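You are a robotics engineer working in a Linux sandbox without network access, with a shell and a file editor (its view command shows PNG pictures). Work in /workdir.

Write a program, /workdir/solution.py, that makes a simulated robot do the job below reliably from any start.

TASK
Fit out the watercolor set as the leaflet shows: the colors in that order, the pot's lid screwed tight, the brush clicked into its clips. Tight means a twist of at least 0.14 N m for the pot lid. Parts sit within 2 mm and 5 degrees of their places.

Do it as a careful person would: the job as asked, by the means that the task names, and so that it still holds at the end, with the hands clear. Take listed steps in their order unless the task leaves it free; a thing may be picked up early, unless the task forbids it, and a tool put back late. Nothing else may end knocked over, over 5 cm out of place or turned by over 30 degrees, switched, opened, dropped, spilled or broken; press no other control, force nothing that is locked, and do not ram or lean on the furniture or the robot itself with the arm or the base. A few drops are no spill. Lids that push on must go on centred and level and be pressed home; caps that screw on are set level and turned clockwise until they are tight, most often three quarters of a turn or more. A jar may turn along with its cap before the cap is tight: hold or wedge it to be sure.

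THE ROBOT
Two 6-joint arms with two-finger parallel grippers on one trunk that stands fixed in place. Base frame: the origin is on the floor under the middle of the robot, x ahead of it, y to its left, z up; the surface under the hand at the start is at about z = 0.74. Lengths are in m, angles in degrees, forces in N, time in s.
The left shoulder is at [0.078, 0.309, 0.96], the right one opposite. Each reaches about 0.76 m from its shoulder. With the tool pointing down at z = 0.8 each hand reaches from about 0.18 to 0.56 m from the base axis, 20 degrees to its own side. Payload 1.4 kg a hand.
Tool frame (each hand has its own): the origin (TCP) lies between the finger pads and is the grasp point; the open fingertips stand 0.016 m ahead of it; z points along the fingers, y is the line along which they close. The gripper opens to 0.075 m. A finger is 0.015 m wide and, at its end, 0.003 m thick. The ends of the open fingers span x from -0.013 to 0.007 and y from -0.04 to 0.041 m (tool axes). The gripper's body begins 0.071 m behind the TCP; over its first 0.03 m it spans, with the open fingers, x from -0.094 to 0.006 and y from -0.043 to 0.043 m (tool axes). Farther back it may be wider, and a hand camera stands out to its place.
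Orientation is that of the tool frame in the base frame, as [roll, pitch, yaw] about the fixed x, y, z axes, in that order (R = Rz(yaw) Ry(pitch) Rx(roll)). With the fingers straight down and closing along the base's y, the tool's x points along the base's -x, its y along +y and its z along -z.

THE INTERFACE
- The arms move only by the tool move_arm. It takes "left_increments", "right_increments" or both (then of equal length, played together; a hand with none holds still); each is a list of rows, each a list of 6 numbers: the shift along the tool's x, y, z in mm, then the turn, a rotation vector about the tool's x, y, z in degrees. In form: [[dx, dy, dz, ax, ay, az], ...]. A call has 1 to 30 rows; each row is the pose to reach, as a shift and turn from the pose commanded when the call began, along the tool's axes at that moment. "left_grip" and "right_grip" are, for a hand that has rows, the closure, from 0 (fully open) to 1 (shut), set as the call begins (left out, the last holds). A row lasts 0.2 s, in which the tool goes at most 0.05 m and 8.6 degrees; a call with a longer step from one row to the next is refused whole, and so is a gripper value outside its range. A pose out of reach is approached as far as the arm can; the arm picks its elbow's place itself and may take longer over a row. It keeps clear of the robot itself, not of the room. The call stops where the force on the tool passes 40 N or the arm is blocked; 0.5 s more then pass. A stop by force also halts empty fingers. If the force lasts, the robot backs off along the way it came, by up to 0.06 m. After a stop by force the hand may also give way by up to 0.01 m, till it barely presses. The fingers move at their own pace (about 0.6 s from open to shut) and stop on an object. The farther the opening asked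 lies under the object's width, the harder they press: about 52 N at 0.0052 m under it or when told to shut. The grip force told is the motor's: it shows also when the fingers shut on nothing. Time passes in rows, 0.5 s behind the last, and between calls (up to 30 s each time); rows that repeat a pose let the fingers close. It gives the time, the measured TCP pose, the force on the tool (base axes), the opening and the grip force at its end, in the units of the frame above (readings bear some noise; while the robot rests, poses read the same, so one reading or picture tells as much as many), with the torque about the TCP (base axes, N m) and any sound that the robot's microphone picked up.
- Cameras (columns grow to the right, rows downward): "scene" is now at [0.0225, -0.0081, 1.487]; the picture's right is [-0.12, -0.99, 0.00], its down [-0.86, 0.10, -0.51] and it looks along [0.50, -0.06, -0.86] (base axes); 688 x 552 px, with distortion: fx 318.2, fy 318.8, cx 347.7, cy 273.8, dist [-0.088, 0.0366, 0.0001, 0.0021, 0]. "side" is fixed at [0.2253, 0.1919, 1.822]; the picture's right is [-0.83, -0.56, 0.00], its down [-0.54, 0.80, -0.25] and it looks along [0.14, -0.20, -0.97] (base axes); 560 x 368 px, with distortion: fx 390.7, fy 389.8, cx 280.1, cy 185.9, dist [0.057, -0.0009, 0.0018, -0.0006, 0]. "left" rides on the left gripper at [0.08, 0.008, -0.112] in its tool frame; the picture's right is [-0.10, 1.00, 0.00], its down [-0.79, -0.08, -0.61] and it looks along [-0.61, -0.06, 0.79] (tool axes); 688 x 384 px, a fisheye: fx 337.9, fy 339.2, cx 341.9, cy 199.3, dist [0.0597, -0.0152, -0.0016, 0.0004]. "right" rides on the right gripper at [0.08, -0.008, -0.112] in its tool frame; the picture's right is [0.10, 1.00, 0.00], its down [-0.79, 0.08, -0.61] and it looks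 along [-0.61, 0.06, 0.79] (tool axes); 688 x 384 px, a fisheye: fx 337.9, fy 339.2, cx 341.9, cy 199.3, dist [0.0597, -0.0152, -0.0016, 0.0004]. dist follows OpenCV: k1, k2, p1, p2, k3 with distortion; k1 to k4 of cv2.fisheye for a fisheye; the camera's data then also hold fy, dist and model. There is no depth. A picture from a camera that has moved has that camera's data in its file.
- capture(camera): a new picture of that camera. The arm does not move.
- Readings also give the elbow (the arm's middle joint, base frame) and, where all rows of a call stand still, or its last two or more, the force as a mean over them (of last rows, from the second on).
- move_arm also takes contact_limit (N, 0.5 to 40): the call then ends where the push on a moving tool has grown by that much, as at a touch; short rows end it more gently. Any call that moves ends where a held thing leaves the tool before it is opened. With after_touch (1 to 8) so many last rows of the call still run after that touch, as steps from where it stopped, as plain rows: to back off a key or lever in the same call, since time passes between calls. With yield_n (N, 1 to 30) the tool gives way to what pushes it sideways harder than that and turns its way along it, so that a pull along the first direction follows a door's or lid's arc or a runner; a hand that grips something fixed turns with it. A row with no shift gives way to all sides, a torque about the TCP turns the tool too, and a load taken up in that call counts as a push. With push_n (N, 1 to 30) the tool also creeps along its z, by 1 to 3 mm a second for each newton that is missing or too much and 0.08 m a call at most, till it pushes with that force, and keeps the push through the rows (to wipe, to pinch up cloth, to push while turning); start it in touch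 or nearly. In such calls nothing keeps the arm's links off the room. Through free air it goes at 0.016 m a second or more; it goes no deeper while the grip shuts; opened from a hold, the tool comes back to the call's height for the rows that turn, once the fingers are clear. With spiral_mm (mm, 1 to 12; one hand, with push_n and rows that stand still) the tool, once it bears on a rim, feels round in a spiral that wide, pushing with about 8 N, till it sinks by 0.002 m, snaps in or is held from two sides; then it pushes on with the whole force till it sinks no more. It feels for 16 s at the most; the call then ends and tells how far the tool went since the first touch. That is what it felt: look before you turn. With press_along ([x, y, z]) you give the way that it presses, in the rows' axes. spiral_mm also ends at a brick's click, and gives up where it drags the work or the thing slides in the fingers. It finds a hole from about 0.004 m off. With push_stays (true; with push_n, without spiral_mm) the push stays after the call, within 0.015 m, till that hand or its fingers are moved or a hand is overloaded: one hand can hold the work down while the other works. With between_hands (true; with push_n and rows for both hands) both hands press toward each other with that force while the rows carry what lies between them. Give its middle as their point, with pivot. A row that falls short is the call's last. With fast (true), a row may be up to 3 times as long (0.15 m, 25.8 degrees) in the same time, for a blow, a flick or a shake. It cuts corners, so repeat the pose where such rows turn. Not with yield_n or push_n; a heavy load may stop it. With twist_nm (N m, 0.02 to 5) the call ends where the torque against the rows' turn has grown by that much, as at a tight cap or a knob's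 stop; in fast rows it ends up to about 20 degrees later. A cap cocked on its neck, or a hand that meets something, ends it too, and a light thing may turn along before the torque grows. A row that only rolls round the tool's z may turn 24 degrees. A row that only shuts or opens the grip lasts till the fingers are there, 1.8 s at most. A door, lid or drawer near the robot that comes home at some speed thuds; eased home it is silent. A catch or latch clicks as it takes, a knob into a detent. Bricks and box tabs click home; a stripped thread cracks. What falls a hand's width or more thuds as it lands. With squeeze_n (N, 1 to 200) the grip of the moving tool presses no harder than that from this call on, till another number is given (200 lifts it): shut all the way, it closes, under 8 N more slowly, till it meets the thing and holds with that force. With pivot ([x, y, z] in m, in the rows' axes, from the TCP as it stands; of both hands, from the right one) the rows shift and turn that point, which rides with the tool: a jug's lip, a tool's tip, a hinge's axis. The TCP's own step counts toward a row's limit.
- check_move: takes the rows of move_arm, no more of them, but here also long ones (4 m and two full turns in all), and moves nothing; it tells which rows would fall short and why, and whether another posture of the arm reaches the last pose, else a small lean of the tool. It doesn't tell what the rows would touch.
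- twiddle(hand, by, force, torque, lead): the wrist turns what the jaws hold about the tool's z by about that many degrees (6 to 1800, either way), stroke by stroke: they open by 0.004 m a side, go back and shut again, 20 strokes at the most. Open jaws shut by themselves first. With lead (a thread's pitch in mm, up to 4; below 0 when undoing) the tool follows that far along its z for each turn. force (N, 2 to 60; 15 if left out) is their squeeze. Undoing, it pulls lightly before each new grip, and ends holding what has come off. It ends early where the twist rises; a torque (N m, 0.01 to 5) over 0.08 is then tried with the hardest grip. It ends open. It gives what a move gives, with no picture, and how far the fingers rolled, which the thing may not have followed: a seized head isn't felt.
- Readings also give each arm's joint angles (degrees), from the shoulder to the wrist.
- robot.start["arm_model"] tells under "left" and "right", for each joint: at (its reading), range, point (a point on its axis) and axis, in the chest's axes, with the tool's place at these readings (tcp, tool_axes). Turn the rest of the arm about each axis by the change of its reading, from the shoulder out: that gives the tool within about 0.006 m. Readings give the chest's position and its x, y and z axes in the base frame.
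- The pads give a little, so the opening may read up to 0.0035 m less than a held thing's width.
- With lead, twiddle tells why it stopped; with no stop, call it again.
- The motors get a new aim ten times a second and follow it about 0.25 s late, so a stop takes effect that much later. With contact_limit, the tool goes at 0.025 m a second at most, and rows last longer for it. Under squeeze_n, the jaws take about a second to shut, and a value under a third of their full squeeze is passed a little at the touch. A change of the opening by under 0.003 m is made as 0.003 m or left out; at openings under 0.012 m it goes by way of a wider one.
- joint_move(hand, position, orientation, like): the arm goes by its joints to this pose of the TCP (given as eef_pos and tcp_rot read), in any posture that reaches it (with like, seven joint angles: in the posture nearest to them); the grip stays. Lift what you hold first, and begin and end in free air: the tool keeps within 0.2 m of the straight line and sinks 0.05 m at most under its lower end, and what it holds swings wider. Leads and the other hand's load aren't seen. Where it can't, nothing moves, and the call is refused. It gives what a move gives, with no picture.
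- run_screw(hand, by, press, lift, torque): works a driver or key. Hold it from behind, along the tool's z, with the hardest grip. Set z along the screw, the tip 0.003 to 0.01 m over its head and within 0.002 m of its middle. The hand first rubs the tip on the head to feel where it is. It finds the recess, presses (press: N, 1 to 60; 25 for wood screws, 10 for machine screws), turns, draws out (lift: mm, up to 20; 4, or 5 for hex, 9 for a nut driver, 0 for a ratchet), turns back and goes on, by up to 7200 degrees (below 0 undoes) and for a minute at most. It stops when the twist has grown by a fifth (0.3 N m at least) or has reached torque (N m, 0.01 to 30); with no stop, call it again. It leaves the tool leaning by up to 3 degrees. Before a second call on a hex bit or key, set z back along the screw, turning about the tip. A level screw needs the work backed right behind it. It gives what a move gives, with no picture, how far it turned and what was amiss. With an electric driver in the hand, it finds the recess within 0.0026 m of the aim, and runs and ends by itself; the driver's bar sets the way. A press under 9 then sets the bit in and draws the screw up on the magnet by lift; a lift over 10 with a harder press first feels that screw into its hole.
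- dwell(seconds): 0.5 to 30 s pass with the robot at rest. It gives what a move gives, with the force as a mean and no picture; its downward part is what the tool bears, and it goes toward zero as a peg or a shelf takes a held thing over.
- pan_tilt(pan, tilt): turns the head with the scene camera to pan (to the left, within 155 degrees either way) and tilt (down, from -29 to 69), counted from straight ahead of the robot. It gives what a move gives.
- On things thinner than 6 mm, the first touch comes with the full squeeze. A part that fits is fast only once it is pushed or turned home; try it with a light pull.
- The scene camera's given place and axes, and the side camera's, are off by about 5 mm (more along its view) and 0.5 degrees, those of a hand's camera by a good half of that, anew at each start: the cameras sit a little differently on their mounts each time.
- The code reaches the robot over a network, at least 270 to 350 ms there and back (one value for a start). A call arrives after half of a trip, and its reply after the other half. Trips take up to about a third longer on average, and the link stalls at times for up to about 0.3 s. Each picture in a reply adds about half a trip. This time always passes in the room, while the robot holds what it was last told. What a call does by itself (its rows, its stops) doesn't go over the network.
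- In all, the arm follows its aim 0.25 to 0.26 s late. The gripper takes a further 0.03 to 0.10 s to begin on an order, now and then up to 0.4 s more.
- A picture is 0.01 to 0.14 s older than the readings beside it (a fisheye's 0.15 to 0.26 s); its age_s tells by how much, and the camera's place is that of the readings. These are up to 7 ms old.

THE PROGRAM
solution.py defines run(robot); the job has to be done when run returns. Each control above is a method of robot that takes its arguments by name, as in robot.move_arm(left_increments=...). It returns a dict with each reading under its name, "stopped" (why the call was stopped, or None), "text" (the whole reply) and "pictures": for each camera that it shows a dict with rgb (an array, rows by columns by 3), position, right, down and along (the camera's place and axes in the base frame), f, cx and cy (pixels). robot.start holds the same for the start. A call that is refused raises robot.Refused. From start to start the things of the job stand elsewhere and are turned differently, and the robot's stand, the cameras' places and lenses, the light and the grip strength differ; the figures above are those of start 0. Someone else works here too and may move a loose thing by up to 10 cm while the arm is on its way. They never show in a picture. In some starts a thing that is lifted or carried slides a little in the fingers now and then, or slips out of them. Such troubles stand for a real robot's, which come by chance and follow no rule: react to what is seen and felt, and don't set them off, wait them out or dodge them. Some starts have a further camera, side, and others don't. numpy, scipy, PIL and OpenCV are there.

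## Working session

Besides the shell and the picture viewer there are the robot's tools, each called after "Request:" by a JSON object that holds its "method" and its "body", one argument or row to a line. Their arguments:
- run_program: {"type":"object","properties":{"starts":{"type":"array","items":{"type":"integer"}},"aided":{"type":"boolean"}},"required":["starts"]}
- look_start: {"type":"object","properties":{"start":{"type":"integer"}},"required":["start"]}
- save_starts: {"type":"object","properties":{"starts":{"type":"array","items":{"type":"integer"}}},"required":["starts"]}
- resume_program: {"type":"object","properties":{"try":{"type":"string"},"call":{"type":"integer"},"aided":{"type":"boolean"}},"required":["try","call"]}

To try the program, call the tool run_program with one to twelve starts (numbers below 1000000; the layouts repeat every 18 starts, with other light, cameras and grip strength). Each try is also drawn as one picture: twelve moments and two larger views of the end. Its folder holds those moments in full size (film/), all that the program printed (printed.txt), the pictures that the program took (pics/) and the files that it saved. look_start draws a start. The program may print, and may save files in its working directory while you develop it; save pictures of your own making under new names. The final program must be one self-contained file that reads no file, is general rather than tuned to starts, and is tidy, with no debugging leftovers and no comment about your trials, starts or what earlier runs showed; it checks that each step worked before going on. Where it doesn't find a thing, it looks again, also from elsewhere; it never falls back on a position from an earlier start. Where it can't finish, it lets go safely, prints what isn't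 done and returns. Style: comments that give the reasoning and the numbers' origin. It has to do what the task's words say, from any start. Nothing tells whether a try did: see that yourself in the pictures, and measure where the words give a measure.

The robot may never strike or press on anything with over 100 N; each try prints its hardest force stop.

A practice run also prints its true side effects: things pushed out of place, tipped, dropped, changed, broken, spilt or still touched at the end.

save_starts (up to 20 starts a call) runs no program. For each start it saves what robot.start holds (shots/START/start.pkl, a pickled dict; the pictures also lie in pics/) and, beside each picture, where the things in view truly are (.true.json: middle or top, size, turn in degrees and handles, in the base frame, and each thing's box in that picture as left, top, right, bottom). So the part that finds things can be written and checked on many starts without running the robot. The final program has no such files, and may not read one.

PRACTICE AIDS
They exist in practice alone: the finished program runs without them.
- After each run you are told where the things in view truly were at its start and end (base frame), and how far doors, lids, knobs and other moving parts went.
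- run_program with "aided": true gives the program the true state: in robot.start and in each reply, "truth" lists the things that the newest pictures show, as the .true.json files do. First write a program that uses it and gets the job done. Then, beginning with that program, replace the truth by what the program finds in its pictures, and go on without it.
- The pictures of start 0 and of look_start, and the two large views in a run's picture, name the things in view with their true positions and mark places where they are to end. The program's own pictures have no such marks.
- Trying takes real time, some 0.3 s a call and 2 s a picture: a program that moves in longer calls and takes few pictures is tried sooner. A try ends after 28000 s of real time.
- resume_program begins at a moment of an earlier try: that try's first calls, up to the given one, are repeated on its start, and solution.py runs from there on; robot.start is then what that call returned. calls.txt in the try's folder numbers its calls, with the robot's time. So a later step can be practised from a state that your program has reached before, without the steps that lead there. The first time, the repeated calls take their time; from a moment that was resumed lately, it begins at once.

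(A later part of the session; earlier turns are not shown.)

```bash
cd /workdir && cat src/p1_base.py src/p2_shape.py
```

```text
from copy import copy
from functools import cached_property

import cv2
import numpy as np
from scipy.optimize import least_squares, linear_sum_assignment
from scipy.spatial import ConvexHull
from scipy.spatial.transform import Rotation

inv = np.linalg.inv
rad = np.radians
MM = 0.001
TABLE = 0.74                # the table's height; the calibration makes it exact
UP = np.array([0.0, 0.0, 1.0])
SIDE = {"left": 1, "right": -1}


def note(*words):
    pass


def show(*things):
    pass


class Trouble(Exception):
    """A step didn't work out. The hand is safe; the caller may look again and retry."""


# ----------------------------------------------------------------------------
# Rigid motions, as 4 x 4 matrices
# ----------------------------------------------------------------------------

def pose(rotation=None, position=(0, 0, 0)):
    T = np.eye(4)
    if rotation is not None:
        T[:3, :3] = rotation
    T[:3, 3] = position
    return T


def shift(x, y=None, z=None):
    return pose(None, x if y is None else (x, y, z))


def shifts(offsets):
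    T = np.tile(np.eye(4), np.shape(offsets)[:-1] + (1, 1))
    T[..., :3, 3] = offsets
    return T


def turn(axis, angle):
    """Turn about a coordinate axis (0, 1, 2) by an angle or an array of angles (radians)."""
    angle = np.asarray(angle, float)
    T = np.zeros(angle.shape + (4, 4))
    i, j = (axis + 1) % 3, (axis + 2) % 3
    T[..., axis, axis] = T[..., 3, 3] = 1
    T[..., i, i] = T[..., j, j] = np.cos(angle)
    T[..., j, i] = np.sin(angle)
    T[..., i, j] = -np.sin(angle)
    return T


def rx(degrees):
    return turn(0, rad(degrees))


def ry(degrees):
    return turn(1, rad(degrees))


def rz(degrees):
    return turn(2, rad(degrees))


def from_twist(v):
    """A pose from a shift and a rotation vector (or many from many)."""
    T = shifts(v[..., :3])
    T[..., :3, :3] = Rotation.from_rotvec(v[..., 3:]).as_matrix()
    return T


def to_twist(T):
    return np.concatenate([T[..., :3, 3], Rotation.from_matrix(T[..., :3, :3]).as_rotvec()], -1)


def adjoint(T):
    """Carries twists from a frame at T into the frame that T is given in."""
    R = T[:3, :3]
    return np.block([[R, np.cross(np.eye(3), T[:3, 3]) @ R], [np.zeros((3, 3)), R]])


def apply(T, points):
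    return np.asarray(points) @ np.swapaxes(T[..., :3, :3], -1, -2) + T[..., None, :3, 3].reshape(
        T.shape[:-2] + (1,) * (np.ndim(points) > 1) + (3,))


def unit(v):
    return v / (np.linalg.norm(v, axis=-1, keepdims=True) + 1e-12)


def about(point, T):
    """The motion T, taken about a point in place of the origin."""
    return shift(point) @ T @ shift(-np.asarray(point))


def heading(v):
    return np.degrees(np.arctan2(v[..., 1], v[..., 0]))


def angle_between(a, b):
    return np.degrees(np.arccos(np.clip(np.sum(unit(a) * unit(b), -1), -1, 1)))


def levelled(T):
    """The same pose with its z axis set upright."""
    axis = np.cross(T[:3, 2], UP)
    fix = Rotation.from_rotvec(unit(axis) * rad(angle_between(T[:3, 2], UP))).as_matrix()
    return pose(fix @ T[:3, :3], T[:3, 3])


def sigmas(shift_mm, turn_deg):
    """Six standard deviations of a pose, from one or three of each kind."""
    return np.r_[np.broadcast_to(shift_mm, 3) * MM, rad(np.broadcast_to(turn_deg, 3))]


DOWN = pose(np.diag([-1.0, 1.0, -1.0]))     # fingers down, camera on the -x side


def hand_pose(position, yaw, pitch=0.0, roll=0.0):
    """Fingers down, then leaning by pitch toward the heading yaw, then rolled about their axis."""
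    return shift(position) @ rz(yaw) @ ry(-pitch) @ DOWN @ rz(roll)


# ----------------------------------------------------------------------------
# Pictures
# ----------------------------------------------------------------------------

class Picture:
    """A picture with its lens. `T` is the best estimate of the camera's pose."""

    def __init__(self, data):
        self.rgb = np.asarray(data["rgb"])[:, :, :3]
        self.height, self.width = self.rgb.shape[:2]
        u, _, v = np.linalg.svd(np.array([data["right"], data["down"], data["along"]], float).T)
        self.T = pose(u @ v, data["position"])
        self.K = np.array([[data["f"], 0, data["cx"]], [0, data.get("fy", data["f"]), data["cy"]], [0, 0, 1]], float)
        self.fisheye = data.get("model") == "fisheye"
        self.dist = np.array(data.get("dist", [0.0] * 5), float)
        self.smooth = cv2.GaussianBlur(self.rgb.astype(np.float32), (0, 0), 0.6)
        self.green = np.zeros(3)    # the table's tones in this camera
        self.robot = []             # (pose in the camera's frame, Solid) of the fingers
        self.border = np.zeros((self.height, self.width), np.uint8)     # 1 where the gripper's body shows

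    def pixels(self, points):
        """Pixels of points given in the camera's frame."""
        x, y, z = points[..., 0], points[..., 1], points[..., 2]
        k = self.dist
        if self.fisheye:
            r = np.hypot(x, y) + 1e-12
            theta = np.arctan2(r, z)
            t = np.minimum(theta * theta, 3.0)
            gain = theta * (1 + t * (k[0] + t * (k[1] + t * (k[2] + t * k[3])))) / r
            a, b = gain * x, gain * y
        else:
            z = np.maximum(z, 0.01)
            x, y = x / z, y / z
            t = np.minimum(x * x + y * y, 3.0)
            gain = 1 + t * (k[0] + t * (k[1] + t * k[4]))
            a = gain * x + 2 * k[2] * x * y + k[3] * (t + 2 * x * x)
            b = gain * y + 2 * k[3] * x * y + k[2] * (t + 2 * y * y)
        return np.stack([self.K[0, 0] * a + self.K[0, 2], self.K[1, 1] * b + self.K[1, 2]], -1)

    def project(self, points):
        """Pixels of points given in the base frame."""
        return self.pixels(apply(inv(self.T), points))

    def rays(self, pixels):
        """Directions in the base frame."""
        undistort = cv2.fisheye.undistortPoints if self.fisheye else cv2.undistortPoints
        flat = undistort(np.asarray(pixels, float).reshape(-1, 1, 2), self.K, self.dist).reshape(-1, 2)
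        return unit(np.c_[flat, np.ones(len(flat))]) @ self.T[:3, :3].T

    def on_level(self, pixels, z):
        """Where the pixels' rays meet the level z."""
        d = self.rays(pixels)
        return self.T[:3, 3] + d * ((z - self.T[2, 3]) / np.minimum(d[:, 2], -0.02))[:, None]

    def shows(self, pixels, margin=3):
        u, v = np.round(pixels[..., 0]).astype(int), np.round(pixels[..., 1]).astype(int)
        inside = (u >= margin) & (u < self.width - margin) & (v >= margin) & (v < self.height - margin)
        return inside & (self.border[np.clip(v, 0, self.height - 1), np.clip(u, 0, self.width - 1)] == 0)

    def worth(self, spots, T=None):
        """How well a hand's camera (where it was, or at T) shows each spot: 1 from 0.25 m straight above."""
        T = self.T if T is None else T
        pixels = self.pixels(apply(inv(T), spots))
        sight = T[:3, 3] - spots
        distance = np.linalg.norm(sight, axis=-1)
        in_view = self.shows(pixels, 20) & (sample(self.open_view, pixels) > 0.5)
        return in_view * sight[:, 2] / distance * 0.25 / np.maximum(distance, 0.2)

    @cached_property
    def open_view(self):
        """1 at the pixels that don't show the gripper."""
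        mask = self.border.copy()
        for T, solid in self.robot:
            self.cover(apply(T, solid.outline), mask, grow=3)
        return (mask == 0).astype(np.float32)

    def tones_at(self, pixels):
        return tones(sample(self.smooth, pixels)) - self.green

    @cached_property
    def grain(self):
        """Edge strength (0 to 1) times the cosine and sine of twice its direction, for each pixel."""
        light = np.log(cv2.GaussianBlur(self.smooth, (0, 0), 0.8) + 15)
        gx, gy = (cv2.Sobel(light, cv2.CV_32F, dx, 1 - dx) / 8 for dx in (1, 0))
        xx, yy, xy = (gx * gx).sum(2), (gy * gy).sum(2), (gx * gy).sum(2)
        return np.dstack([xx - yy, 2 * xy]) / (xx + yy + 0.05 ** 2)[..., None]

    def cover(self, points, mask, grow=0):
        """Marks the convex hull of points (camera's frame) in a mask."""
        hull = cv2.convexHull(np.round(np.clip(self.pixels(points), -2000, 2000) * 8).astype(np.int32))
        cv2.fillConvexPoly(mask, hull, 1, shift=3)
        if grow:
            cv2.polylines(mask, [hull], True, 1, 2 * grow, shift=3)
        return mask


def tones(rgb):
    """Log red over green, log green over blue and log lightness. Shadows hardly change the first two."""
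    light = np.log(np.maximum(rgb, 0) + 3.0)
    return np.stack([light[..., 0] - light[..., 1], light[..., 1] - light[..., 2], light.mean(-1)], -1)


def sample(image, pixels, method=cv2.INTER_LINEAR):
    """The image's values at pixels (any shape, last axis u, v)."""
    flat = pixels.reshape(-1, 2).astype(np.float32)
    count = len(flat)
    grid = np.resize(flat, (count // 512 + 1, 512, 2))      # remap wants a 2-D map of modest size
    values = cv2.remap(image, grid, None, method, borderMode=cv2.BORDER_REPLICATE)
    return values.reshape(-1, *image.shape[2:])[:count].reshape(pixels.shape[:-1] + image.shape[2:])
# ----------------------------------------------------------------------------
# Shapes: the edges that a camera sees, and the solids that hide and obstruct
# ----------------------------------------------------------------------------

class Solid:
    """The convex hull of some corners."""

    def __init__(self, corners):
        self.corners = np.asarray(corners, float)
        hull = ConvexHull(self.corners)
        self.planes = np.unique(hull.equations.round(6), axis=0)
        ends = self.corners[hull.simplices]
        steps = np.linspace(0, 1, 4)[:, None, None, None]
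        self.outline = (ends + steps * (np.roll(ends, 1, 1) - ends)).reshape(-1, 3)

    def hides(self, eye, points, margin):
        """Does the line of sight pass through the solid, grown by margin, before it gets to the point?"""
        at_eye = eye @ self.planes[:, :3].T + self.planes[:, 3] - margin
        at_point = points @ self.planes[:, :3].T + self.planes[:, 3] - margin
        fall = at_eye - at_point
        crossing = at_eye / np.where(np.abs(fall) < 1e-9, 1e-9, fall)
        enter = np.where(fall > -1e-9, crossing, 0).max(-1)
        leave = np.where(fall <= -1e-9, crossing, 1).min(-1)
        return enter < leave


def box(x, y, z):
    """A box from three ranges in mm."""
    return Solid(np.array([(a, b, c) for a in x for b in y for c in z]) * MM)


def drum(*rings):
    """A round solid about z from (radius, z) pairs in mm."""
    a = np.arange(16) * np.pi / 8
    return Solid(np.vstack([np.c_[r * np.cos(a), r * np.sin(a), 0 * a + z] for r, z in rings]) * MM)


class Shape:
    """A thing's model. Edges are sampled as points, each with its direction and its two faces."""

    OPEN = (0, 0, 0, 1, 1, 0)

    def __init__(self, *solids):
        self.solids = list(solids)
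        self.screens = []           # solids that hide some of the thing's own edges
        self.samples = []
        self.cones = []

    def edge(self, points, along, wings, normals, kind, window=OPEN):
        """wings reach from the edge across each face. kind is 1 for a ridge, -1 for a groove and 0 for
        a soft bend, seen only in outline. An edge in a hollow is seen through window: its middle,
        half sizes and whether it is round."""
        columns = [points, along, *wings, *normals, [kind], window]
        self.samples.append(np.hstack([np.broadcast_to(c, (len(points), np.shape(c)[-1])) for c in columns]))

    def sweep(self, profile, kinds, half=None, centre=(0, 0), step=2.5):
        """Carries a profile of (outward, z) pairs round an axis, or round a rectangle of the given half
        sizes (all mm). The profile runs up the outside, inward over the top and down into any hollow.
        kinds has a sign for each of its bends: ^ ridge, v groove or change of colour, ~ soft, . unseen."""
        profile, centre = np.array(profile, float), np.r_[centre, 0.0]
        runs = unit(np.diff(profile, axis=0))
        for i, kind in enumerate(kinds, 1):
            if kind == ".":
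                continue
            r, z = profile[i]
            base, out = self.ring(r, half, step)
            window = self.OPEN
            rim = np.flatnonzero(profile[:i, 1] == profile[:i, 1].max())[-1]
            if z < profile[rim, 1] - 0.5:
                size = profile[rim, 0] + np.array(half or (0, 0))
                window = np.r_[np.r_[centre + UP * profile[rim, 1], size] * MM, half is None]
            wings = [(out * dr + UP * dz) * MM for dr, dz in profile[[i - 1, i + 1]] - profile[i]]
            normals = [out * dz - UP * dr for dr, dz in runs[i - 1:i + 1]]
            self.edge((centre + base + UP * z) * MM, np.cross(UP, out), wings, normals, "v~^".index(kind) - 1, window)
        for (r0, z0), (r1, z1) in zip(profile, profile[1:]):
            if z1 - z0 < 4:
                continue
            share = (np.arange(int((z1 - z0) / step) + 1) + 0.5) / (int((z1 - z0) / step) + 1)
            r, z = r0 + share * (r1 - r0), z0 + share * (z1 - z0)
            if half is None:
                for side in (-1, 1):
                    self.cones += [(a * MM, b * MM, (r1 - r0) / (z1 - z0), side) for a, b in zip(r, z)]
                continue
            for sx, sy in ((1, 1), (1, -1), (-1, 1), (-1, -1)):
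                self.edge((centre + np.c_[sx * (half[0] + r), sy * (half[1] + r), z]) * MM, UP,
                          [(0, -2 * sy * half[1] * MM, 0), (-2 * sx * half[0] * MM, 0, 0)],
                          [(sx, 0, 0), (0, sy, 0)], 1)
        return self

    @staticmethod
    def ring(r, half, step):
        """Points round a circle or a rectangle, and the outward direction at each."""
        if half is None:
            a = np.linspace(0, 2 * np.pi, max(8, int(2 * np.pi * r / step)), endpoint=False)
            out = np.c_[np.cos(a), np.sin(a), 0 * a]
            return out * r, out
        points, outs = [], []
        for axis, sign in ((0, 1), (1, 1), (0, -1), (1, -1)):
            out, reach = np.eye(3)[axis] * sign, half[1 - axis] + r - 1.5
            places = np.linspace(-reach, reach, int(2 * reach / step) + 1)
            points.append(out * (half[axis] + r) + places[:, None] * np.cross(UP, out))
            outs.append(np.tile(out, (len(places), 1)))
        return np.vstack(points), np.vstack(outs)

    @cached_property
    def table(self):
        return np.vstack(self.samples)

    def edges(self, eye, stride=1):
        """The edge points, their directions and whether each shows from the eye (or from each of many)."""
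        table = self.table[::stride]
        points, along, kind, window = table[:, 0:3], table[:, 3:6], table[:, 18], table[:, 19:]
        sight = eye[..., None, :] - points
        first, second = ((sight * table[:, k:k + 3]).sum(-1) > 0 for k in (12, 15))
        shown = np.where(kind > 0, first | second, np.where(kind < 0, first & second, first != second))
        rise = (window[:, 2] - points[:, 2]) / np.maximum(sight[..., 2], 1e-6)
        through = np.abs(points[:, :2] + rise[..., None] * sight[..., :2] - window[:, :2]) / window[:, 3:5]
        shown &= (window[:, 2] == 0) | (np.where(window[:, 5] > 0, np.hypot(*np.moveaxis(through, -1, 0)),
                                                 through.max(-1)) < 0.96)
        points, along = np.broadcast_to(points, sight.shape), np.broadcast_to(along, sight.shape)
        if self.cones:
            # A cone's outline lies where the line of sight grazes it.
            r, z, slope, side = np.array(self.cones)[::stride].T
            x, y, height = (eye[..., k, None] for k in range(3))
            cosine = (r + slope * (height - z)) / (np.hypot(x, y) + 1e-9)
            a = np.arctan2(y, x) + side * np.arccos(np.clip(cosine, -1, 1))
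            points = np.concatenate([points, np.stack([r * np.cos(a), r * np.sin(a), z + 0 * a], -1)], -2)
            along = np.concatenate([along, unit(np.stack([slope * np.cos(a), slope * np.sin(a), 1 + 0 * a], -1))], -2)
            shown = np.concatenate([shown, np.abs(cosine) < 0.8], -1)
        return points, along, shown


# ----------------------------------------------------------------------------
# Fitting shapes to pictures
# ----------------------------------------------------------------------------

def edge_pixels(picture, T, points, along):
    """The pixels of edge points of a thing at T (camera's frame), and the edge's normal at each."""
    pixels = picture.pixels(apply(T, points))
    way = unit(picture.pixels(apply(T, points + 0.1 * MM * along)) - pixels)
    return pixels, np.stack([-way[..., 1], way[..., 0]], -1)


def likeness(shape, poses, picture, blur=1.0, stride=2):
    """For each of many poses, how well the picture's edges run along the shape's (-1 to 1)."""
    grain = cv2.GaussianBlur(picture.grain, (0, 0), blur) * picture.open_view[..., None]
    scores = []
    for batch in np.array_split(inv(picture.T) @ poses, len(poses) // 500 + 1):
        points, along, shown = shape.edges(inv(batch)[:, :3, 3], stride)
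        pixels, normal = edge_pixels(picture, batch, points, along)
        found = sample(grain, pixels) * picture.shows(pixels)[..., None]
        match = found[..., 0] * (2 * normal[..., 0] ** 2 - 1) + found[..., 1] * 2 * normal[..., 0] * normal[..., 1]
        scores.append((match * shown).sum(-1) / (shown.sum(-1) + 1))
    return np.concatenate(scores)


def find_edges(shape, T, picture, radius, screens):
    """Looks across each visible edge of a thing at T for the picture's edge, within radius pixels.
    Returns the edge points, the pixels found, the normals there, the contrasts and the weights."""
    seen = inv(picture.T) @ T
    eye = inv(seen)[:3, 3]
    points, along, shown = shape.edges(eye)
    pixels, normal = edge_pixels(picture, seen, points, along)
    shown = shown & picture.shows(pixels)

    # An edge beside a face that shows only 1 to 3 pixels wide blurs into its neighbour.
    weight = np.ones(len(points))
    table, count = shape.table, len(shape.table)
    for wing, face in ((6, 12), (9, 15)):
        across = picture.pixels(apply(seen, table[:, :3] + table[:, wing:wing + 3])) - pixels[:count]
        width = np.abs((across * normal[:count]).sum(-1))
        facing = ((eye - table[:, :3]) * table[:, face:face + 3]).sum(-1) > 0
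        weight[:count][facing & (width > 0.8) & (width < 2.8) & (table[:, 18] != 0)] = 0.25

    others = [(inv(seen) @ where, solid) for where, solid in picture.robot]
    others += [(inv(T) @ where, solid) for where, solid in screens] + [(np.eye(4), s) for s in shape.screens]
    for where, solid in others:
        back = inv(where)
        shown[shown] = ~solid.hides(apply(back, eye), apply(back, points[shown]), 0.8 * MM)
    points, pixels, normal, weight = points[shown], pixels[shown], normal[shown], weight[shown]
    if not len(points):
        return points, pixels, normal, weight, weight

    steps = np.arange(-radius - 1, radius + 1.1, 0.5)
    beside = np.array([-1.5, 0, 1.5])[:, None, None, None] * (normal[:, None, ::-1] * [1, -1])
    profile = sample(picture.smooth, pixels[:, None] + steps[:, None] * normal[:, None] + beside,
                     cv2.INTER_CUBIC).mean(0)
    contrast = np.linalg.norm(profile[:, :-2] - profile[:, 2:], axis=-1) / (profile.mean((1, 2))[:, None] + 10)
    steps = steps[1:-1]
    peak = np.pad((contrast[:, 1:-1] >= contrast[:, :-2]) & (contrast[:, 1:-1] > contrast[:, 2:]), ((0, 0), (1, 1)))
    best = np.clip((peak * np.sqrt(contrast) * np.exp(-0.5 * (steps / (0.7 * radius)) ** 2)).argmax(1), 1, len(steps) - 2)
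    rows = np.arange(len(best))
    before, top, after = (contrast[rows, best + k] for k in (-1, 0, 1))
    offset = steps[best] + np.clip(0.25 * (before - after) / np.minimum(before - 2 * top + after, -1e-9), -0.5, 0.5)
    return points, pixels + offset[:, None] * normal, normal, top * peak[rows, best], weight


class Fit:
    """Fits a shape's pose to its edges in several pictures.

    prior is a pose and its information matrix (for twists in the thing's frame). Each picture's
    camera may be off by wobble; the pose that results is the one that suits the last picture.
    support is the share of visible edge points that have an edge within a pixel, seen their number."""

    def __init__(self, shape, T, pictures, prior, radii=(5, 3, 2, 2), screens=(), wobble=sigmas(0.7, 0.15)):
        count = len(pictures)
        slack = np.zeros((count, 6))
        for radius in radii:
            found = [find_edges(shape, T @ from_twist(s), p, radius, screens) for p, s in zip(pictures, slack)]
            for _ in range(3):
                A = np.diag(np.r_[np.zeros(6), np.tile(wobble ** -2.0, count)])
                A[:6, :6] = prior[1]
                b = -A @ np.r_[to_twist(inv(prior[0]) @ T), slack.ravel()]
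                self.hits = []
                for i, (picture, (points, pixels, normal, contrast, weight)) in enumerate(zip(pictures, found)):
                    seen = inv(picture.T) @ T @ from_twist(slack[i])
                    nudged = apply(seen, points + 0.01 * MM * np.r_[[np.zeros(3)], np.eye(3)][:, None])
                    miss = ((picture.pixels(nudged) - pixels) * normal).sum(-1)
                    slope = (miss[1:] - miss[0]).T / (0.01 * MM)
                    J, miss = np.c_[slope, np.cross(points, slope)], miss[0]
                    # Neighbouring points share their errors, hence the generous 0.8 pixels.
                    clear = np.clip(contrast / 0.08 - 0.3, 0, 1)
                    w = weight * clear / (1 + (miss / max(0.4, radius / 4)) ** 2) / 0.8 ** 2
                    for one in (0, 6 + 6 * i):
                        b[one:one + 6] -= J.T @ (w * miss)
                        for other in (0, 6 + 6 * i):
                            A[one:one + 6, other:other + 6] += J.T @ (w[:, None] * J)
                    self.hits.append((weight @ (clear * np.exp(-0.5 * (miss / 0.7) ** 2)), weight.sum()))
                step = np.linalg.solve(A, b)
                T, slack = T @ from_twist(step[:6]), slack + step[6:].reshape(-1, 6)
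        self.T = T @ from_twist(slack[-1])
        last = np.c_[np.eye(6), np.zeros((6, 6 * count - 6)), np.eye(6)]
        self.spread = last @ inv(A) @ last.T
        good, self.seen = np.sum(self.hits, 0)
        self.support = good / (self.seen + 5)


def loosely(T, shift_mm=30, turn_deg=30):
    """A prior round a pose."""
    return T, np.diag(sigmas(shift_mm, turn_deg) ** -2.0)


def grid(*axes):
    """Every combination of the values of the axes, one to a row."""
    return np.stack(np.meshgrid(*axes, indexing="ij"), -1).reshape(-1, len(axes))
```

```bash
cd /workdir && cat src/p3_models.py src/p3b_grasps.py src/p4_find.py src/p4b_parts.py
```

```text
# ----------------------------------------------------------------------------
# The things of the job and the gripper, as measured in the hand cameras' pictures (mm)
# ----------------------------------------------------------------------------

POCKETS = ((-37.8, 43.9), (-37.8, -16.1))
POT_RECESS, DISH_RECESS = (66.0, 43.9), (66.0, -20.0)
CELLS = (-37.4, -12.5, 12.5, 37.4)
CLIPS = ((-28.0, -64.0), (36.0, -64.0))
BLOCK_TOP, BLOCK_FLOOR, RACK_FLOOR = 16.5, 12.3, 8.3


def block_shape():
    clips = [box((x - 4, x + 4), (y - 8.3, y + 8.3), (BLOCK_TOP, 29.5)) for x, y in CLIPS]
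    shape = Shape(box((-105, 105), (-80, 80), (0, BLOCK_TOP)), *clips)
    shape.screens = clips
    shape.sweep([(-9, 1.5), (0, 1.5), (0, BLOCK_TOP), (-9, BLOCK_TOP)], "^^", (105, 80), step=4)
    hollow = np.array([(9, BLOCK_TOP), (0, BLOCK_TOP), (0, BLOCK_FLOOR), (-9, BLOCK_FLOOR)])
    for centre in POCKETS:
        shape.sweep(hollow, "^v", (53.7, 19.75), centre, step=4)
    shape.sweep(hollow + (19.8, 0), "^v", None, POT_RECESS, step=4)
    return shape.sweep(hollow + (21.9, 0), "^v", None, DISH_RECESS, step=4)


def rack_shape():
    shape = Shape(box((-53, 53), (-19, 19), (0, 13)))
    shape.sweep([(-5, 0.4), (0, 0.4), (0, 12.9), (-3, 12.9)], "^^", (52.6, 18.8), step=3)
    for x in CELLS:
        shape.sweep([(4, 12.9), (0, 12.9), (0, RACK_FLOOR), (-8, RACK_FLOOR)], "^v", (10.65, 15.9), (x, 0), step=3)
    return shape


# The edges are bevelled, so they show about 0.5 mm inside the solids.
BLOCK, RACK = block_shape(), rack_shape()
CAKE = Shape(box((-9.5, 9.5), (-15, 15), (0, 14))).sweep(
    [(-5, 0.5), (0, 0.5), (0, 8), (-0.66, 13.3), (-8, 13.3)], "^v^", (9.45, 14.85), step=2)
CAKE_CORE = box((-4, 4), (-15, 15), (0, 14))        # what is in the way of fingers that go between cakes
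POT = Shape(drum((19, 0), (19, 46))).sweep(
    [(0, 0), (17.6, 0), (19.05, 2), (19.05, 35), (17.5, 36), (17.5, 45.8), (14.25, 45.8), (14.25, 4)], "~~..^^")
LID = Shape(drum((21.5, 0), (21.5, 13))).sweep([(10, 0.5), (21.5, 0.5), (21.2, 12.4), (0, 12.4)], "^^")
DISH = Shape(drum((21, 0), (24, 19))).sweep(
    [(10, 0.7), (20.5, 0.7), (22.6, 13.7), (24, 18.1), (22.25, 18.1), (18.1, 3.1), (0, 3.1)], "^.^^v")
# The brush's z runs along it, from the middle of the handle toward the bristles.
BRUSH = Shape(drum((5, -50), (5, 50), (3.5, 80), (1, 89))).sweep(
    [(0, -50.3), (3, -50.3), (5, -47), (5, 50), (3.4, 69), (3.6, 74), (0.5, 89), (0, 89)], "~~vv..", step=1.8)

# A finger's sections in the hand's frame: z, x of its back, thickness. Its front is at x = 7.
FINGER = np.array([(15.85, -4.2, 2.75), (0, -18.1, 5.6), (-10.84, -24.6, 7.5), (-25, -34, 13.4), (-62, -80, 26)])


def finger_solids(side):
    def section(z, back, thickness):
        return [(x, side * y, z) for x in (7, back) for y in (0, thickness)]

    return [Solid(np.array(section(*a) + section(*b)) * MM) for a, b in zip(FINGER[[0, 2]], FINGER[[2, 4]])]


FINGER_SOLIDS = {side: finger_solids(side) for side in (-1, 1)}


def finger_shape(opening):
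    """The outlines of both fingers near their tips, as the hand's camera sees them."""
    shape = Shape()
    for side in (-1, 1):
        z, back, thickness = FINGER[:4].T
        lines = [np.c_[0 * z + 7, side * (opening / MM / 2 + thickness), z]]
        if opening > 0.05:
            lines.append(np.c_[back, 0 * z + side * opening / MM / 2, z])
        for line in lines:
            for a, b in zip(line, line[1:]):
                points = a + np.linspace(0.12, 0.88, 8)[:, None] * (b - a)
                shape.edge(points * MM, unit(b - a), [UP, UP], [-UP, -UP], 1)
        tip = np.tile((7, side * (opening / MM / 2 + 0.7), z[0]), (3, 1))
        shape.edge(tip * MM, (0, 1, 0), [UP, UP], [-UP, -UP], 1)
    return shape
class Grasp:
    """A way to hold a part: the hand's pose in the part's frame, the width between the pads, how far
    the fingers open to each side, and how much less it is liked than the best."""

    def __init__(self, hand, width, slack, cost):
        self.hand, self.width, self.slack, self.cost = hand, width * MM, slack * MM, cost


def pinches(top, face, width, bite, slack=7, cost=0.0):
    """Grasps that close along the y of the frame `face` and reach bite under the point top of the part
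    (mm), with the hand leaning about that y by any angle at which it clears a flat table."""
    x, z = grid(np.arange(-30, 7.1, 0.5), np.arange(-16, 15.9, 0.45)).T
    pad = np.c_[x, 0 * x, z][x >= np.interp(-z, -FINGER[:, 0], FINGER[:, 1])]
    grasps = []
    for lean in (-42, -30, -20, -10, 0, 8, 16, 24, 30, 36, 41, 45, 49, 52):
        R = ry(-lean) @ DOWN
        points = apply(R, pad)
        lowest = points[:, 2].min()
        middle = points[points[:, 2] < lowest + min(bite, 10), 0].mean()
        hand = shift(np.array(top) * MM) @ face @ shift(-middle * MM, 0, (-bite - lowest) * MM) @ R
        grasps.append(Grasp(hand, width, slack, cost))
    return grasps


# The bites leave the fingertips about level with the rim of the hollow that the part goes into.
# Cakes in a rack are 6 mm apart, so fingers that go between them bite less and hardly open.
CAKE_GRASPS = (pinches((0, 0, 14), rz(0), 30, 8.5) + pinches((0, 0, 14), rz(90), 19, 6.5, slack=1, cost=2.5)
               + [grasp for top, face, width in (((9.5, 0, 7), ry(90), 30), ((-9.5, 0, 7), ry(-90), 30),
                                                 ((0, 15, 7), rz(90) @ ry(90), 19), ((0, -15, 7), rz(90) @ ry(-90), 19),
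                                                 ((0, 0, 0), ry(180), 30))
                  for grasp in pinches(top, face, width, 11, cost=4)])
# A rack is taken across its width, or from inside its end cells.
RACK_GRASPS = ([grasp for x in (0, -20, 20, -40, 40) for grasp in pinches((x, 0, 13), rz(0), 38, 8, cost=abs(x) / 15)]
               + pinches((0, 0, 13), rz(90), 53.4, 4.8, slack=3, cost=3))
POT_GRASPS = (pinches((0, 0, 46), rz(0), 38, 26, slack=9) + pinches((0, 0, 0), ry(180), 38, 26, cost=2)
              + [grasp for side in (-1, 1) for grasp in pinches((19 * side, 0, 25), ry(90 * side), 38, 26, cost=1)])
LID_GRASPS = pinches((0, 0, 13), rz(0), 43, 10)
DISH_GRASPS = pinches((0, 0, 19), rz(0), 48, 11)
# The brush is taken between its rests, which is also between the clips.
BRUSH_GRASPS = [grasp for side in (-1, 1) for grasp in pinches((5 * side, 0, 5), ry(90 * side), 10, 8.5)]
# ----------------------------------------------------------------------------
# Finding things
# ----------------------------------------------------------------------------

def best_poses(poses, scores, count, apart=8 * MM):
    """The best few poses that differ from one another."""
    chosen = []
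    for i in np.argsort(-scores)[:400]:
        if all(np.linalg.norm(to_twist(inv(T) @ poses[i]) * [1, 1, 1, 0.02, 0.02, 0.02]) > apart for T in chosen):
            chosen.append(poses[i])
        if len(chosen) == count:
            break
    return chosen


def lying_flat(T, slide_mm=30, spin_deg=30):
    """A prior for a thing that lies flat at the height of T."""
    return T, np.diag(sigmas((slide_mm, slide_mm, 0.3), (0.1, 0.1, spin_deg)) ** -2.0)


def block_in_scene(picture):
    """The block's pose from the head's picture, or None: a light wooden rectangle on the green table."""
    cell = 5 * MM
    xs, ys = np.arange(0.12, 0.9, cell), np.arange(-0.5, 0.5, cell)
    plan = tones(sample(picture.smooth, picture.project(grid(xs, ys, [TABLE + BLOCK_TOP * MM])))).reshape(len(xs), -1, 3)
    plan = plan - np.median(plan[plan[..., 0] < np.percentile(plan[..., 0], 25)], 0)
    wood = ((plan[..., 0] > 0.2) & (plan[..., 1] > 0)) * (1 + np.clip(plan[..., 2], -0.6, 0.6))
    offsets = grid(np.arange(-32, 33) * cell, np.arange(-32, 33) * cell, [0])
    yaws, maps = np.arange(0, 180, 5), []
    for yaw in yaws:
        beyond = (np.abs(apply(rz(-yaw), offsets)[:, :2]) - (0.105, 0.08)).max(1).reshape(65, 65)
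        ring = (beyond > 0) & (beyond < 0.02)
        maps.append(cv2.filter2D(wood, -1, (beyond <= 0) / (beyond <= 0).sum() - ring / ring.sum()))
    best, fits = np.max(maps, 0), []
    for _ in range(3):
        i, j = np.unravel_index(best.argmax(), best.shape)
        rough = shift(xs[i], ys[j], TABLE) @ rz(yaws[np.argmax(np.array(maps)[:, i, j])])
        best[max(i - 16, 0):i + 16, max(j - 16, 0):j + 16] = -1
        for T in (rough, rough @ rz(180)):
            fits.append(Fit(BLOCK, T, [picture], lying_flat(T), (4, 3, 2, 2), wobble=sigmas(0.01, 0.01)))
    fit = max(fits, key=lambda f: f.support)
    return fit if fit.support > 0.2 else None


def block_in_view(picture, T, doubt):
    """Fits the block, thought to be at T, in a hand's picture whose direction is off by up to doubt degrees."""
    turns = rad(grid(*(np.arange(-doubt, doubt + 0.1, step) for step in (1, 1, 2))))
    poses = picture.T @ np.array([from_twist(np.r_[0, 0, 0, v]) for v in turns]) @ inv(picture.T) @ T
    fits = [Fit(BLOCK, guess, [picture], loosely(guess, 20, 4), (10, 7, 5, 3, 2, 2), wobble=sigmas(0.01, 0.01))
            for guess in best_poses(poses, likeness(BLOCK, poses, picture, blur=3, stride=3), 3)]
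    return max(fits, key=lambda f: f.support)


def lens_from_fingers(lens, views):
    """The camera's pose in the hand's frame, from (picture, opening) pairs that show empty fingers."""
    poses = shifts(grid(*[np.arange(-6, 6.1, 1.0) * MM] * 3))
    pictures = [copy(picture) for picture, _ in views]
    for picture in pictures:
        picture.T, picture.robot, picture.open_view = lens, [], 1 - picture.border.astype(np.float32)
    shapes = [finger_shape(opening) for _, opening in views]
    T = poses[np.argmax(sum(likeness(s, poses, p, blur=1.5, stride=1) for s, p in zip(shapes, pictures)))]
    start, information = np.eye(4), np.diag(sigmas(2.5, 0.2) ** -2.0)
    for shape, picture in zip(shapes, pictures):
        fit = Fit(shape, T, [picture], (start, information), (3, 2, 2), wobble=sigmas(0.1, 0.01))
        T = start = fit.T
        information = inv(fit.spread)
    return inv(T) @ lens
# ----------------------------------------------------------------------------
# The loose parts
# ----------------------------------------------------------------------------

# Tones over those of the table's green, as the hand cameras show them.
WARM = {"yellow": (0.38, 1.5, -0.05), "orange": (0.84, 0.8, -0.15), "red": (1.42, -0.12, -0.38), "pink": (0.87, -0.51, 0.2)}
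COOL = {"purple": (0.62, -0.93, -0.15), "blue": (-0.27, -0.84, -0.33), "green": (-0.57, 0.46, -0.5), "brown": (0.62, 0.25, -0.5)}
GREY, BLACK, PALE_BLUE = (0.19, -0.14, 0.0), (0.2, -0.18, -0.75), (0.01, -0.22, 0.0)
TEAL, BOARD, BEECH = (-0.5, -0.11, -0.5), (0.44, 0.13, -0.05), (0.35, 0.17, 0.28)


def tone_match(found, tone):
    """1 where the tones found are those asked for, falling to 0. Strong colours vary more, and
    shadows darken more than gloss brightens."""
    tone = np.asarray(tone)
    width = np.hypot(0.075, 0.25 * np.linalg.norm(tone[..., :2] - GREY[:2], axis=-1))
    red, yellow, light = np.moveaxis(found - tone, -1, 0)
    return np.exp(-0.5 * ((red ** 2 + yellow ** 2) / width ** 2 + (light / np.where(light < 0, 0.7, 0.45)) ** 2))


def coat(tone, r, z, half=None):
    """Spots of a tone round a wall at the height z, or over a face there if r is negative (mm)."""
    points, out = Shape.ring(r if half else abs(r), half, 7)
    normals = out if r >= 0 else 0 * out + UP * (1 if z > 0 else -1)
    return np.hstack([(points + UP * z) * MM, normals, np.tile(tone, (len(points), 1))])


def leaning(*tilts):
    return np.array([rz(way) @ rx(tilt) @ rz(-way) for tilt in tilts for way in range(0, 360, 45)])


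def spun(poses, step, turn_deg=360):
    """The poses, turned about the vertical in steps."""
    return (rz(np.arange(0, turn_deg, step))[:, None] @ poses).reshape(-1, 4, 4)


class Part:
    """A loose thing. T is its pose, or None while it isn't known. paint lists spots with their normals
    and tones, its own colour first. lying lists the ways it may lie, each as poses and their odds."""

    def __init__(self, name, shape, paint, lying, grasps, spin_deg):
        self.name, self.shape, self.paint, self.lying = name, shape, np.vstack(paint), lying
        self.grasps, self.symmetries = grasps, rz(np.arange(0, 360, spin_deg))
        self.corners = np.vstack([solid.corners for solid in shape.solids])
        self.middle = (self.corners.min(0) + self.corners.max(0)) / 2
        self.radius = np.linalg.norm(self.corners - self.middle, axis=1).max()
        self.T = None
        self.pictures = []          # those that show it where it is now
        self.seat = None            # its pose in the block's frame, once it is in its place

    @property
    def centre(self):
        return apply(self.T, self.middle)

    def colouring(self, poses, picture):
        """For each of many poses, how well the picture has the part's colours where they belong."""
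        seen = inv(picture.T) @ poses
        points, normals, tone = self.paint[:, :3], self.paint[:, 3:6], self.paint[:, 6:]
        facing = np.clip((unit(inv(seen)[:, None, :3, 3] - points) * normals).sum(-1), 0, 1)
        pixels = picture.pixels(apply(seen, points))
        facing = facing * picture.shows(pixels) * sample(picture.open_view, pixels)
        match, own = tone_match(picture.tones_at(pixels), tone), (tone == tone[0]).all(1)
        return np.sqrt(np.prod([(weight * match).sum(-1) / (weight.sum(-1) + 0.3) for weight in (facing, facing * own)], 0))

    def fit(self, T, pictures, prior=None, **options):
        """A Fit, with its merit by edges and colours: about 0.6 and more if the part is there."""
        fit = Fit(self.shape, T, pictures, prior or loosely(T, 10, 20), **options)
        colours = [self.colouring(fit.T[None], picture)[0] for picture in pictures]
        fit.pictures, fit.merit = pictures, np.sqrt(fit.support * np.mean(colours))
        fit.last_merit = np.sqrt(fit.hits[-1][0] / (fit.hits[-1][1] + 3) * colours[-1])
        return fit

    def search(self, spot, pictures, ground):
        """The best fit of the part as it may lie near a spot. For each way of lying, the poses that
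        score best are shaken up, less each round, and the best of all is fitted."""
        levels = np.unique(ground.under(spot + grid(*[(-self.radius, 0, self.radius)] * 2, [0]), 0).round(3))
        spot = np.r_[spot[:2], levels.mean() + 8 * MM]
        pictures = sorted(pictures, key=lambda picture: -picture.worth(spot[None])[0])[:5]
        size = np.maximum(np.ptp(self.corners, axis=0) / 6, 3 * MM)
        chance, best = np.random.default_rng(0), None
        for poses, odds in self.lying:
            if best is not None and best.merit > 0.8 * odds:
                break
            poses = poses @ shift(-self.middle)
            poses = shifts(spot * (1, 1, 0) - apply(poses, self.corners)[..., 2].min(1)[:, None] * UP) @ poses
            poses = (shifts(levels[:, None] * UP)[:, None] @ poses).reshape(-1, 4, 4)
            for scale in (1, 0.7, 0.45, 0.25):
                tries = np.resize(poses, (max(400, 3 * len(poses)), 4, 4))
                shakes = chance.normal(size=(len(tries), 6)) * np.r_[size, rad([4, 4, 4])] * scale
                poses = np.concatenate([poses, tries @ about(self.middle, from_twist(shakes))])
                scores = sum(self.colouring(poses, picture) + 2 * likeness(self.shape, poses, picture, 1.5, 3)
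                             for picture in pictures[:3])
                poses = poses[np.argsort(-scores)[:25]]
            fit = self.fit(poses[0], pictures, radii=(5, 4, 3, 2, 2), wobble=sigmas(1.5, 0.3))
            fit.merit *= odds
            best = fit if best is None or fit.merit > best.merit else best
        return best


def make_parts():
    flat = np.eye(4)[None]
    parts = [Part("rack", RACK, [coat(GREY, r, 12, (52, 18)) for r in (-2, -12)],
                  [(spun(flat, 10, 180), 1), (spun(leaning(13), 10, 180), 1)], RACK_GRASPS, 180) for _ in range(2)]
    for name, tone in {**WARM, **COOL}.items():
        half = (9.2, 14.6)
        paint = [coat(tone, -3, 13.3, half), coat(tone, -7, 13.3, half), coat(tone, 0, 10.8, half),
                 coat(GREY, 0, 4, half), coat(GREY, -4, 0, half)]
        lying = [(spun(flat, 12, 180), 1), (spun(leaning(17), 15, 180), 1), (spun(leaning(33), 15, 180), 1),
                 (spun(ry(90), 12), 1), (spun(rx(90), 12), 0.9), (spun(rx(180), 12, 180), 0.85)]
        parts.append(Part(name + " cake", CAKE, paint, lying, CAKE_GRASPS, 180))
    paint = [coat(PALE_BLUE, r, z) for r, z in ((19, 6), (19, 18), (19, 30), (-15, 45), (-8, 45), (-12, 0))]
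    parts.append(Part("pot", POT, paint, [(flat, 1), (spun(rx(90), 10), 1), (leaning(15), 1), (rx([180]), 0.8)],
                      POT_GRASPS, 10))
    paint = [coat(BLACK, r, z) for r, z in ((21.5, 6), (-18, 12), (-8, 12), (-18, 0))]
    parts.append(Part("lid", LID, paint, [(flat, 1), (leaning(15), 1)], LID_GRASPS, 10))
    paint = [coat(GREY, r, z) for r, z in ((22, 9), (-20, 16), (-8, 10))]
    parts.append(Part("dish", DISH, paint, [(flat, 1), (leaning(15), 1)], DISH_GRASPS, 10))
    paint = [coat(TEAL, 4, z) for z in range(-45, 46, 10)] + [coat(GREY, 3, z) for z in (55, 63)]
    parts.append(Part("brush", BRUSH, paint, [(spun(rx(90), 5), 1)], BRUSH_GRASPS, 10))
    return parts


def table_green(pictures):
    """The table's tones in one camera's pictures: the greenest large share of what they show."""
    spots = grid(np.arange(0.25, 0.65, 0.01), np.arange(-0.4, 0.4, 0.01), [TABLE])
    found = np.vstack([tones(sample(p.smooth, p.project(spots[p.worth(spots) > 0.3]))) for p in pictures])
    return np.median(found[found[:, 0] < np.percentile(found[:, 0], 30)], 0)


def plan_view(pictures, level):
    """The tones of the terrain's cells, from the pictures that show each best; NaN where none does."""
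    spots = grid(Terrain.XS, Terrain.YS, [level])
    total, weights = np.zeros((len(spots), 3)), np.zeros(len(spots))
    for picture in pictures:
        near = np.flatnonzero(np.linalg.norm(spots - picture.T[:3, 3], axis=1) < 0.5)
        weight = picture.worth(spots[near]) ** 4
        total[near] += weight[:, None] * picture.tones_at(picture.project(spots[near]))
        weights[near] += weight
    return (total / np.where(weights > 0.15 ** 4, weights, np.nan)[:, None]).reshape(len(Terrain.XS), -1, 3)


def peaks(image, width, count):
    """The spots on the table where an image over the terrain's cells, blurred by width, is strongest."""
    image = cv2.GaussianBlur(np.nan_to_num(image).astype(np.float32), (0, 0), width / Terrain.CELL)
    i, j = np.nonzero((image == cv2.dilate(image, np.ones((13, 13), np.uint8))) & (image > 0.03))
    best = np.argsort(-image[i, j])[:count]
    return np.c_[Terrain.XS[i[best]], Terrain.YS[j[best]], 0 * best + TABLE]


def opened(mask, size):
    """The mask without whatever is narrower than size."""
    cells = int(size / Terrain.CELL) | 1
    return cv2.morphologyEx(mask.astype(np.uint8), cv2.MORPH_OPEN, cv2.getStructuringElement(cv2.MORPH_ELLIPSE, (cells, cells)))


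def table_top(plan):
    """The cells of the table's top, which is convex."""
    green = opened(tone_match(plan * (1, 1, 0.3), np.zeros(3)) > 0.7, 24 * MM)
    _, patches, stats, _ = cv2.connectedComponentsWithStats(green)
    large = np.isin(patches, 1 + np.flatnonzero(stats[1:, cv2.CC_STAT_AREA] * Terrain.CELL ** 2 > 0.005))
    return cv2.fillConvexPoly(np.zeros_like(green), cv2.convexHull(cv2.findNonZero(large.astype(np.uint8))), 1) > 0


def boards_in(plan, free):
    """The brown boards, 8 mm thick, that lie on the free cells."""
    brown = opened(free & (tone_match(plan * (1, 1, 0.3), BOARD) > 0.5), 26 * MM)
    count, patches, stats, _ = cv2.connectedComponentsWithStats(brown)
    boards = []
    for k in 1 + np.flatnonzero(stats[1:, cv2.CC_STAT_AREA] * Terrain.CELL ** 2 > 0.012):
        (j, i), size, angle = cv2.minAreaRect(cv2.findNonZero((patches == k).astype(np.uint8)))
        T = shift(Terrain.XS[0] + i * Terrain.CELL, Terrain.YS[0] + j * Terrain.CELL, TABLE) @ rz(-angle)
        y, x = (np.array(size) + 1.5) * Terrain.CELL / MM / 2
        boards.append((T, [box((-x, x), (-y, y), (0, 8))]))
    return boards


def locate(parts, pictures, ground, free):
    """Looks for the parts on the free cells, first where their colours show, then at anything unexplained."""
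    plan = np.where(free[..., None], plan_view(pictures, TABLE + 0.017), np.nan)
    bare = np.max([tone_match(plan * (1, 1, 0.6), tone) for tone in (np.zeros(3), BOARD, BEECH)], 0)
    for last_resort in (False, True):
        for part in parts:
            if part.T is not None:
                continue
            signs = 1 - bare if last_resort else tone_match(plan, part.paint[0, 6:]) * (1 - bare)
            best = None
            for spot in peaks(signs, min(part.radius / 3, 10 * MM), 6):
                fit = part.search(spot, pictures, ground)
                best = fit if best is None or fit.merit > best.merit else best
                if best.merit > 0.53:
                    break
            if best is not None and best.merit > 0.45:
                part.T, part.pictures = best.T, best.pictures
                bare[Terrain().add(part.T, part.shape.solids).grown_by(8 * MM) > TABLE + MM] = 1
```

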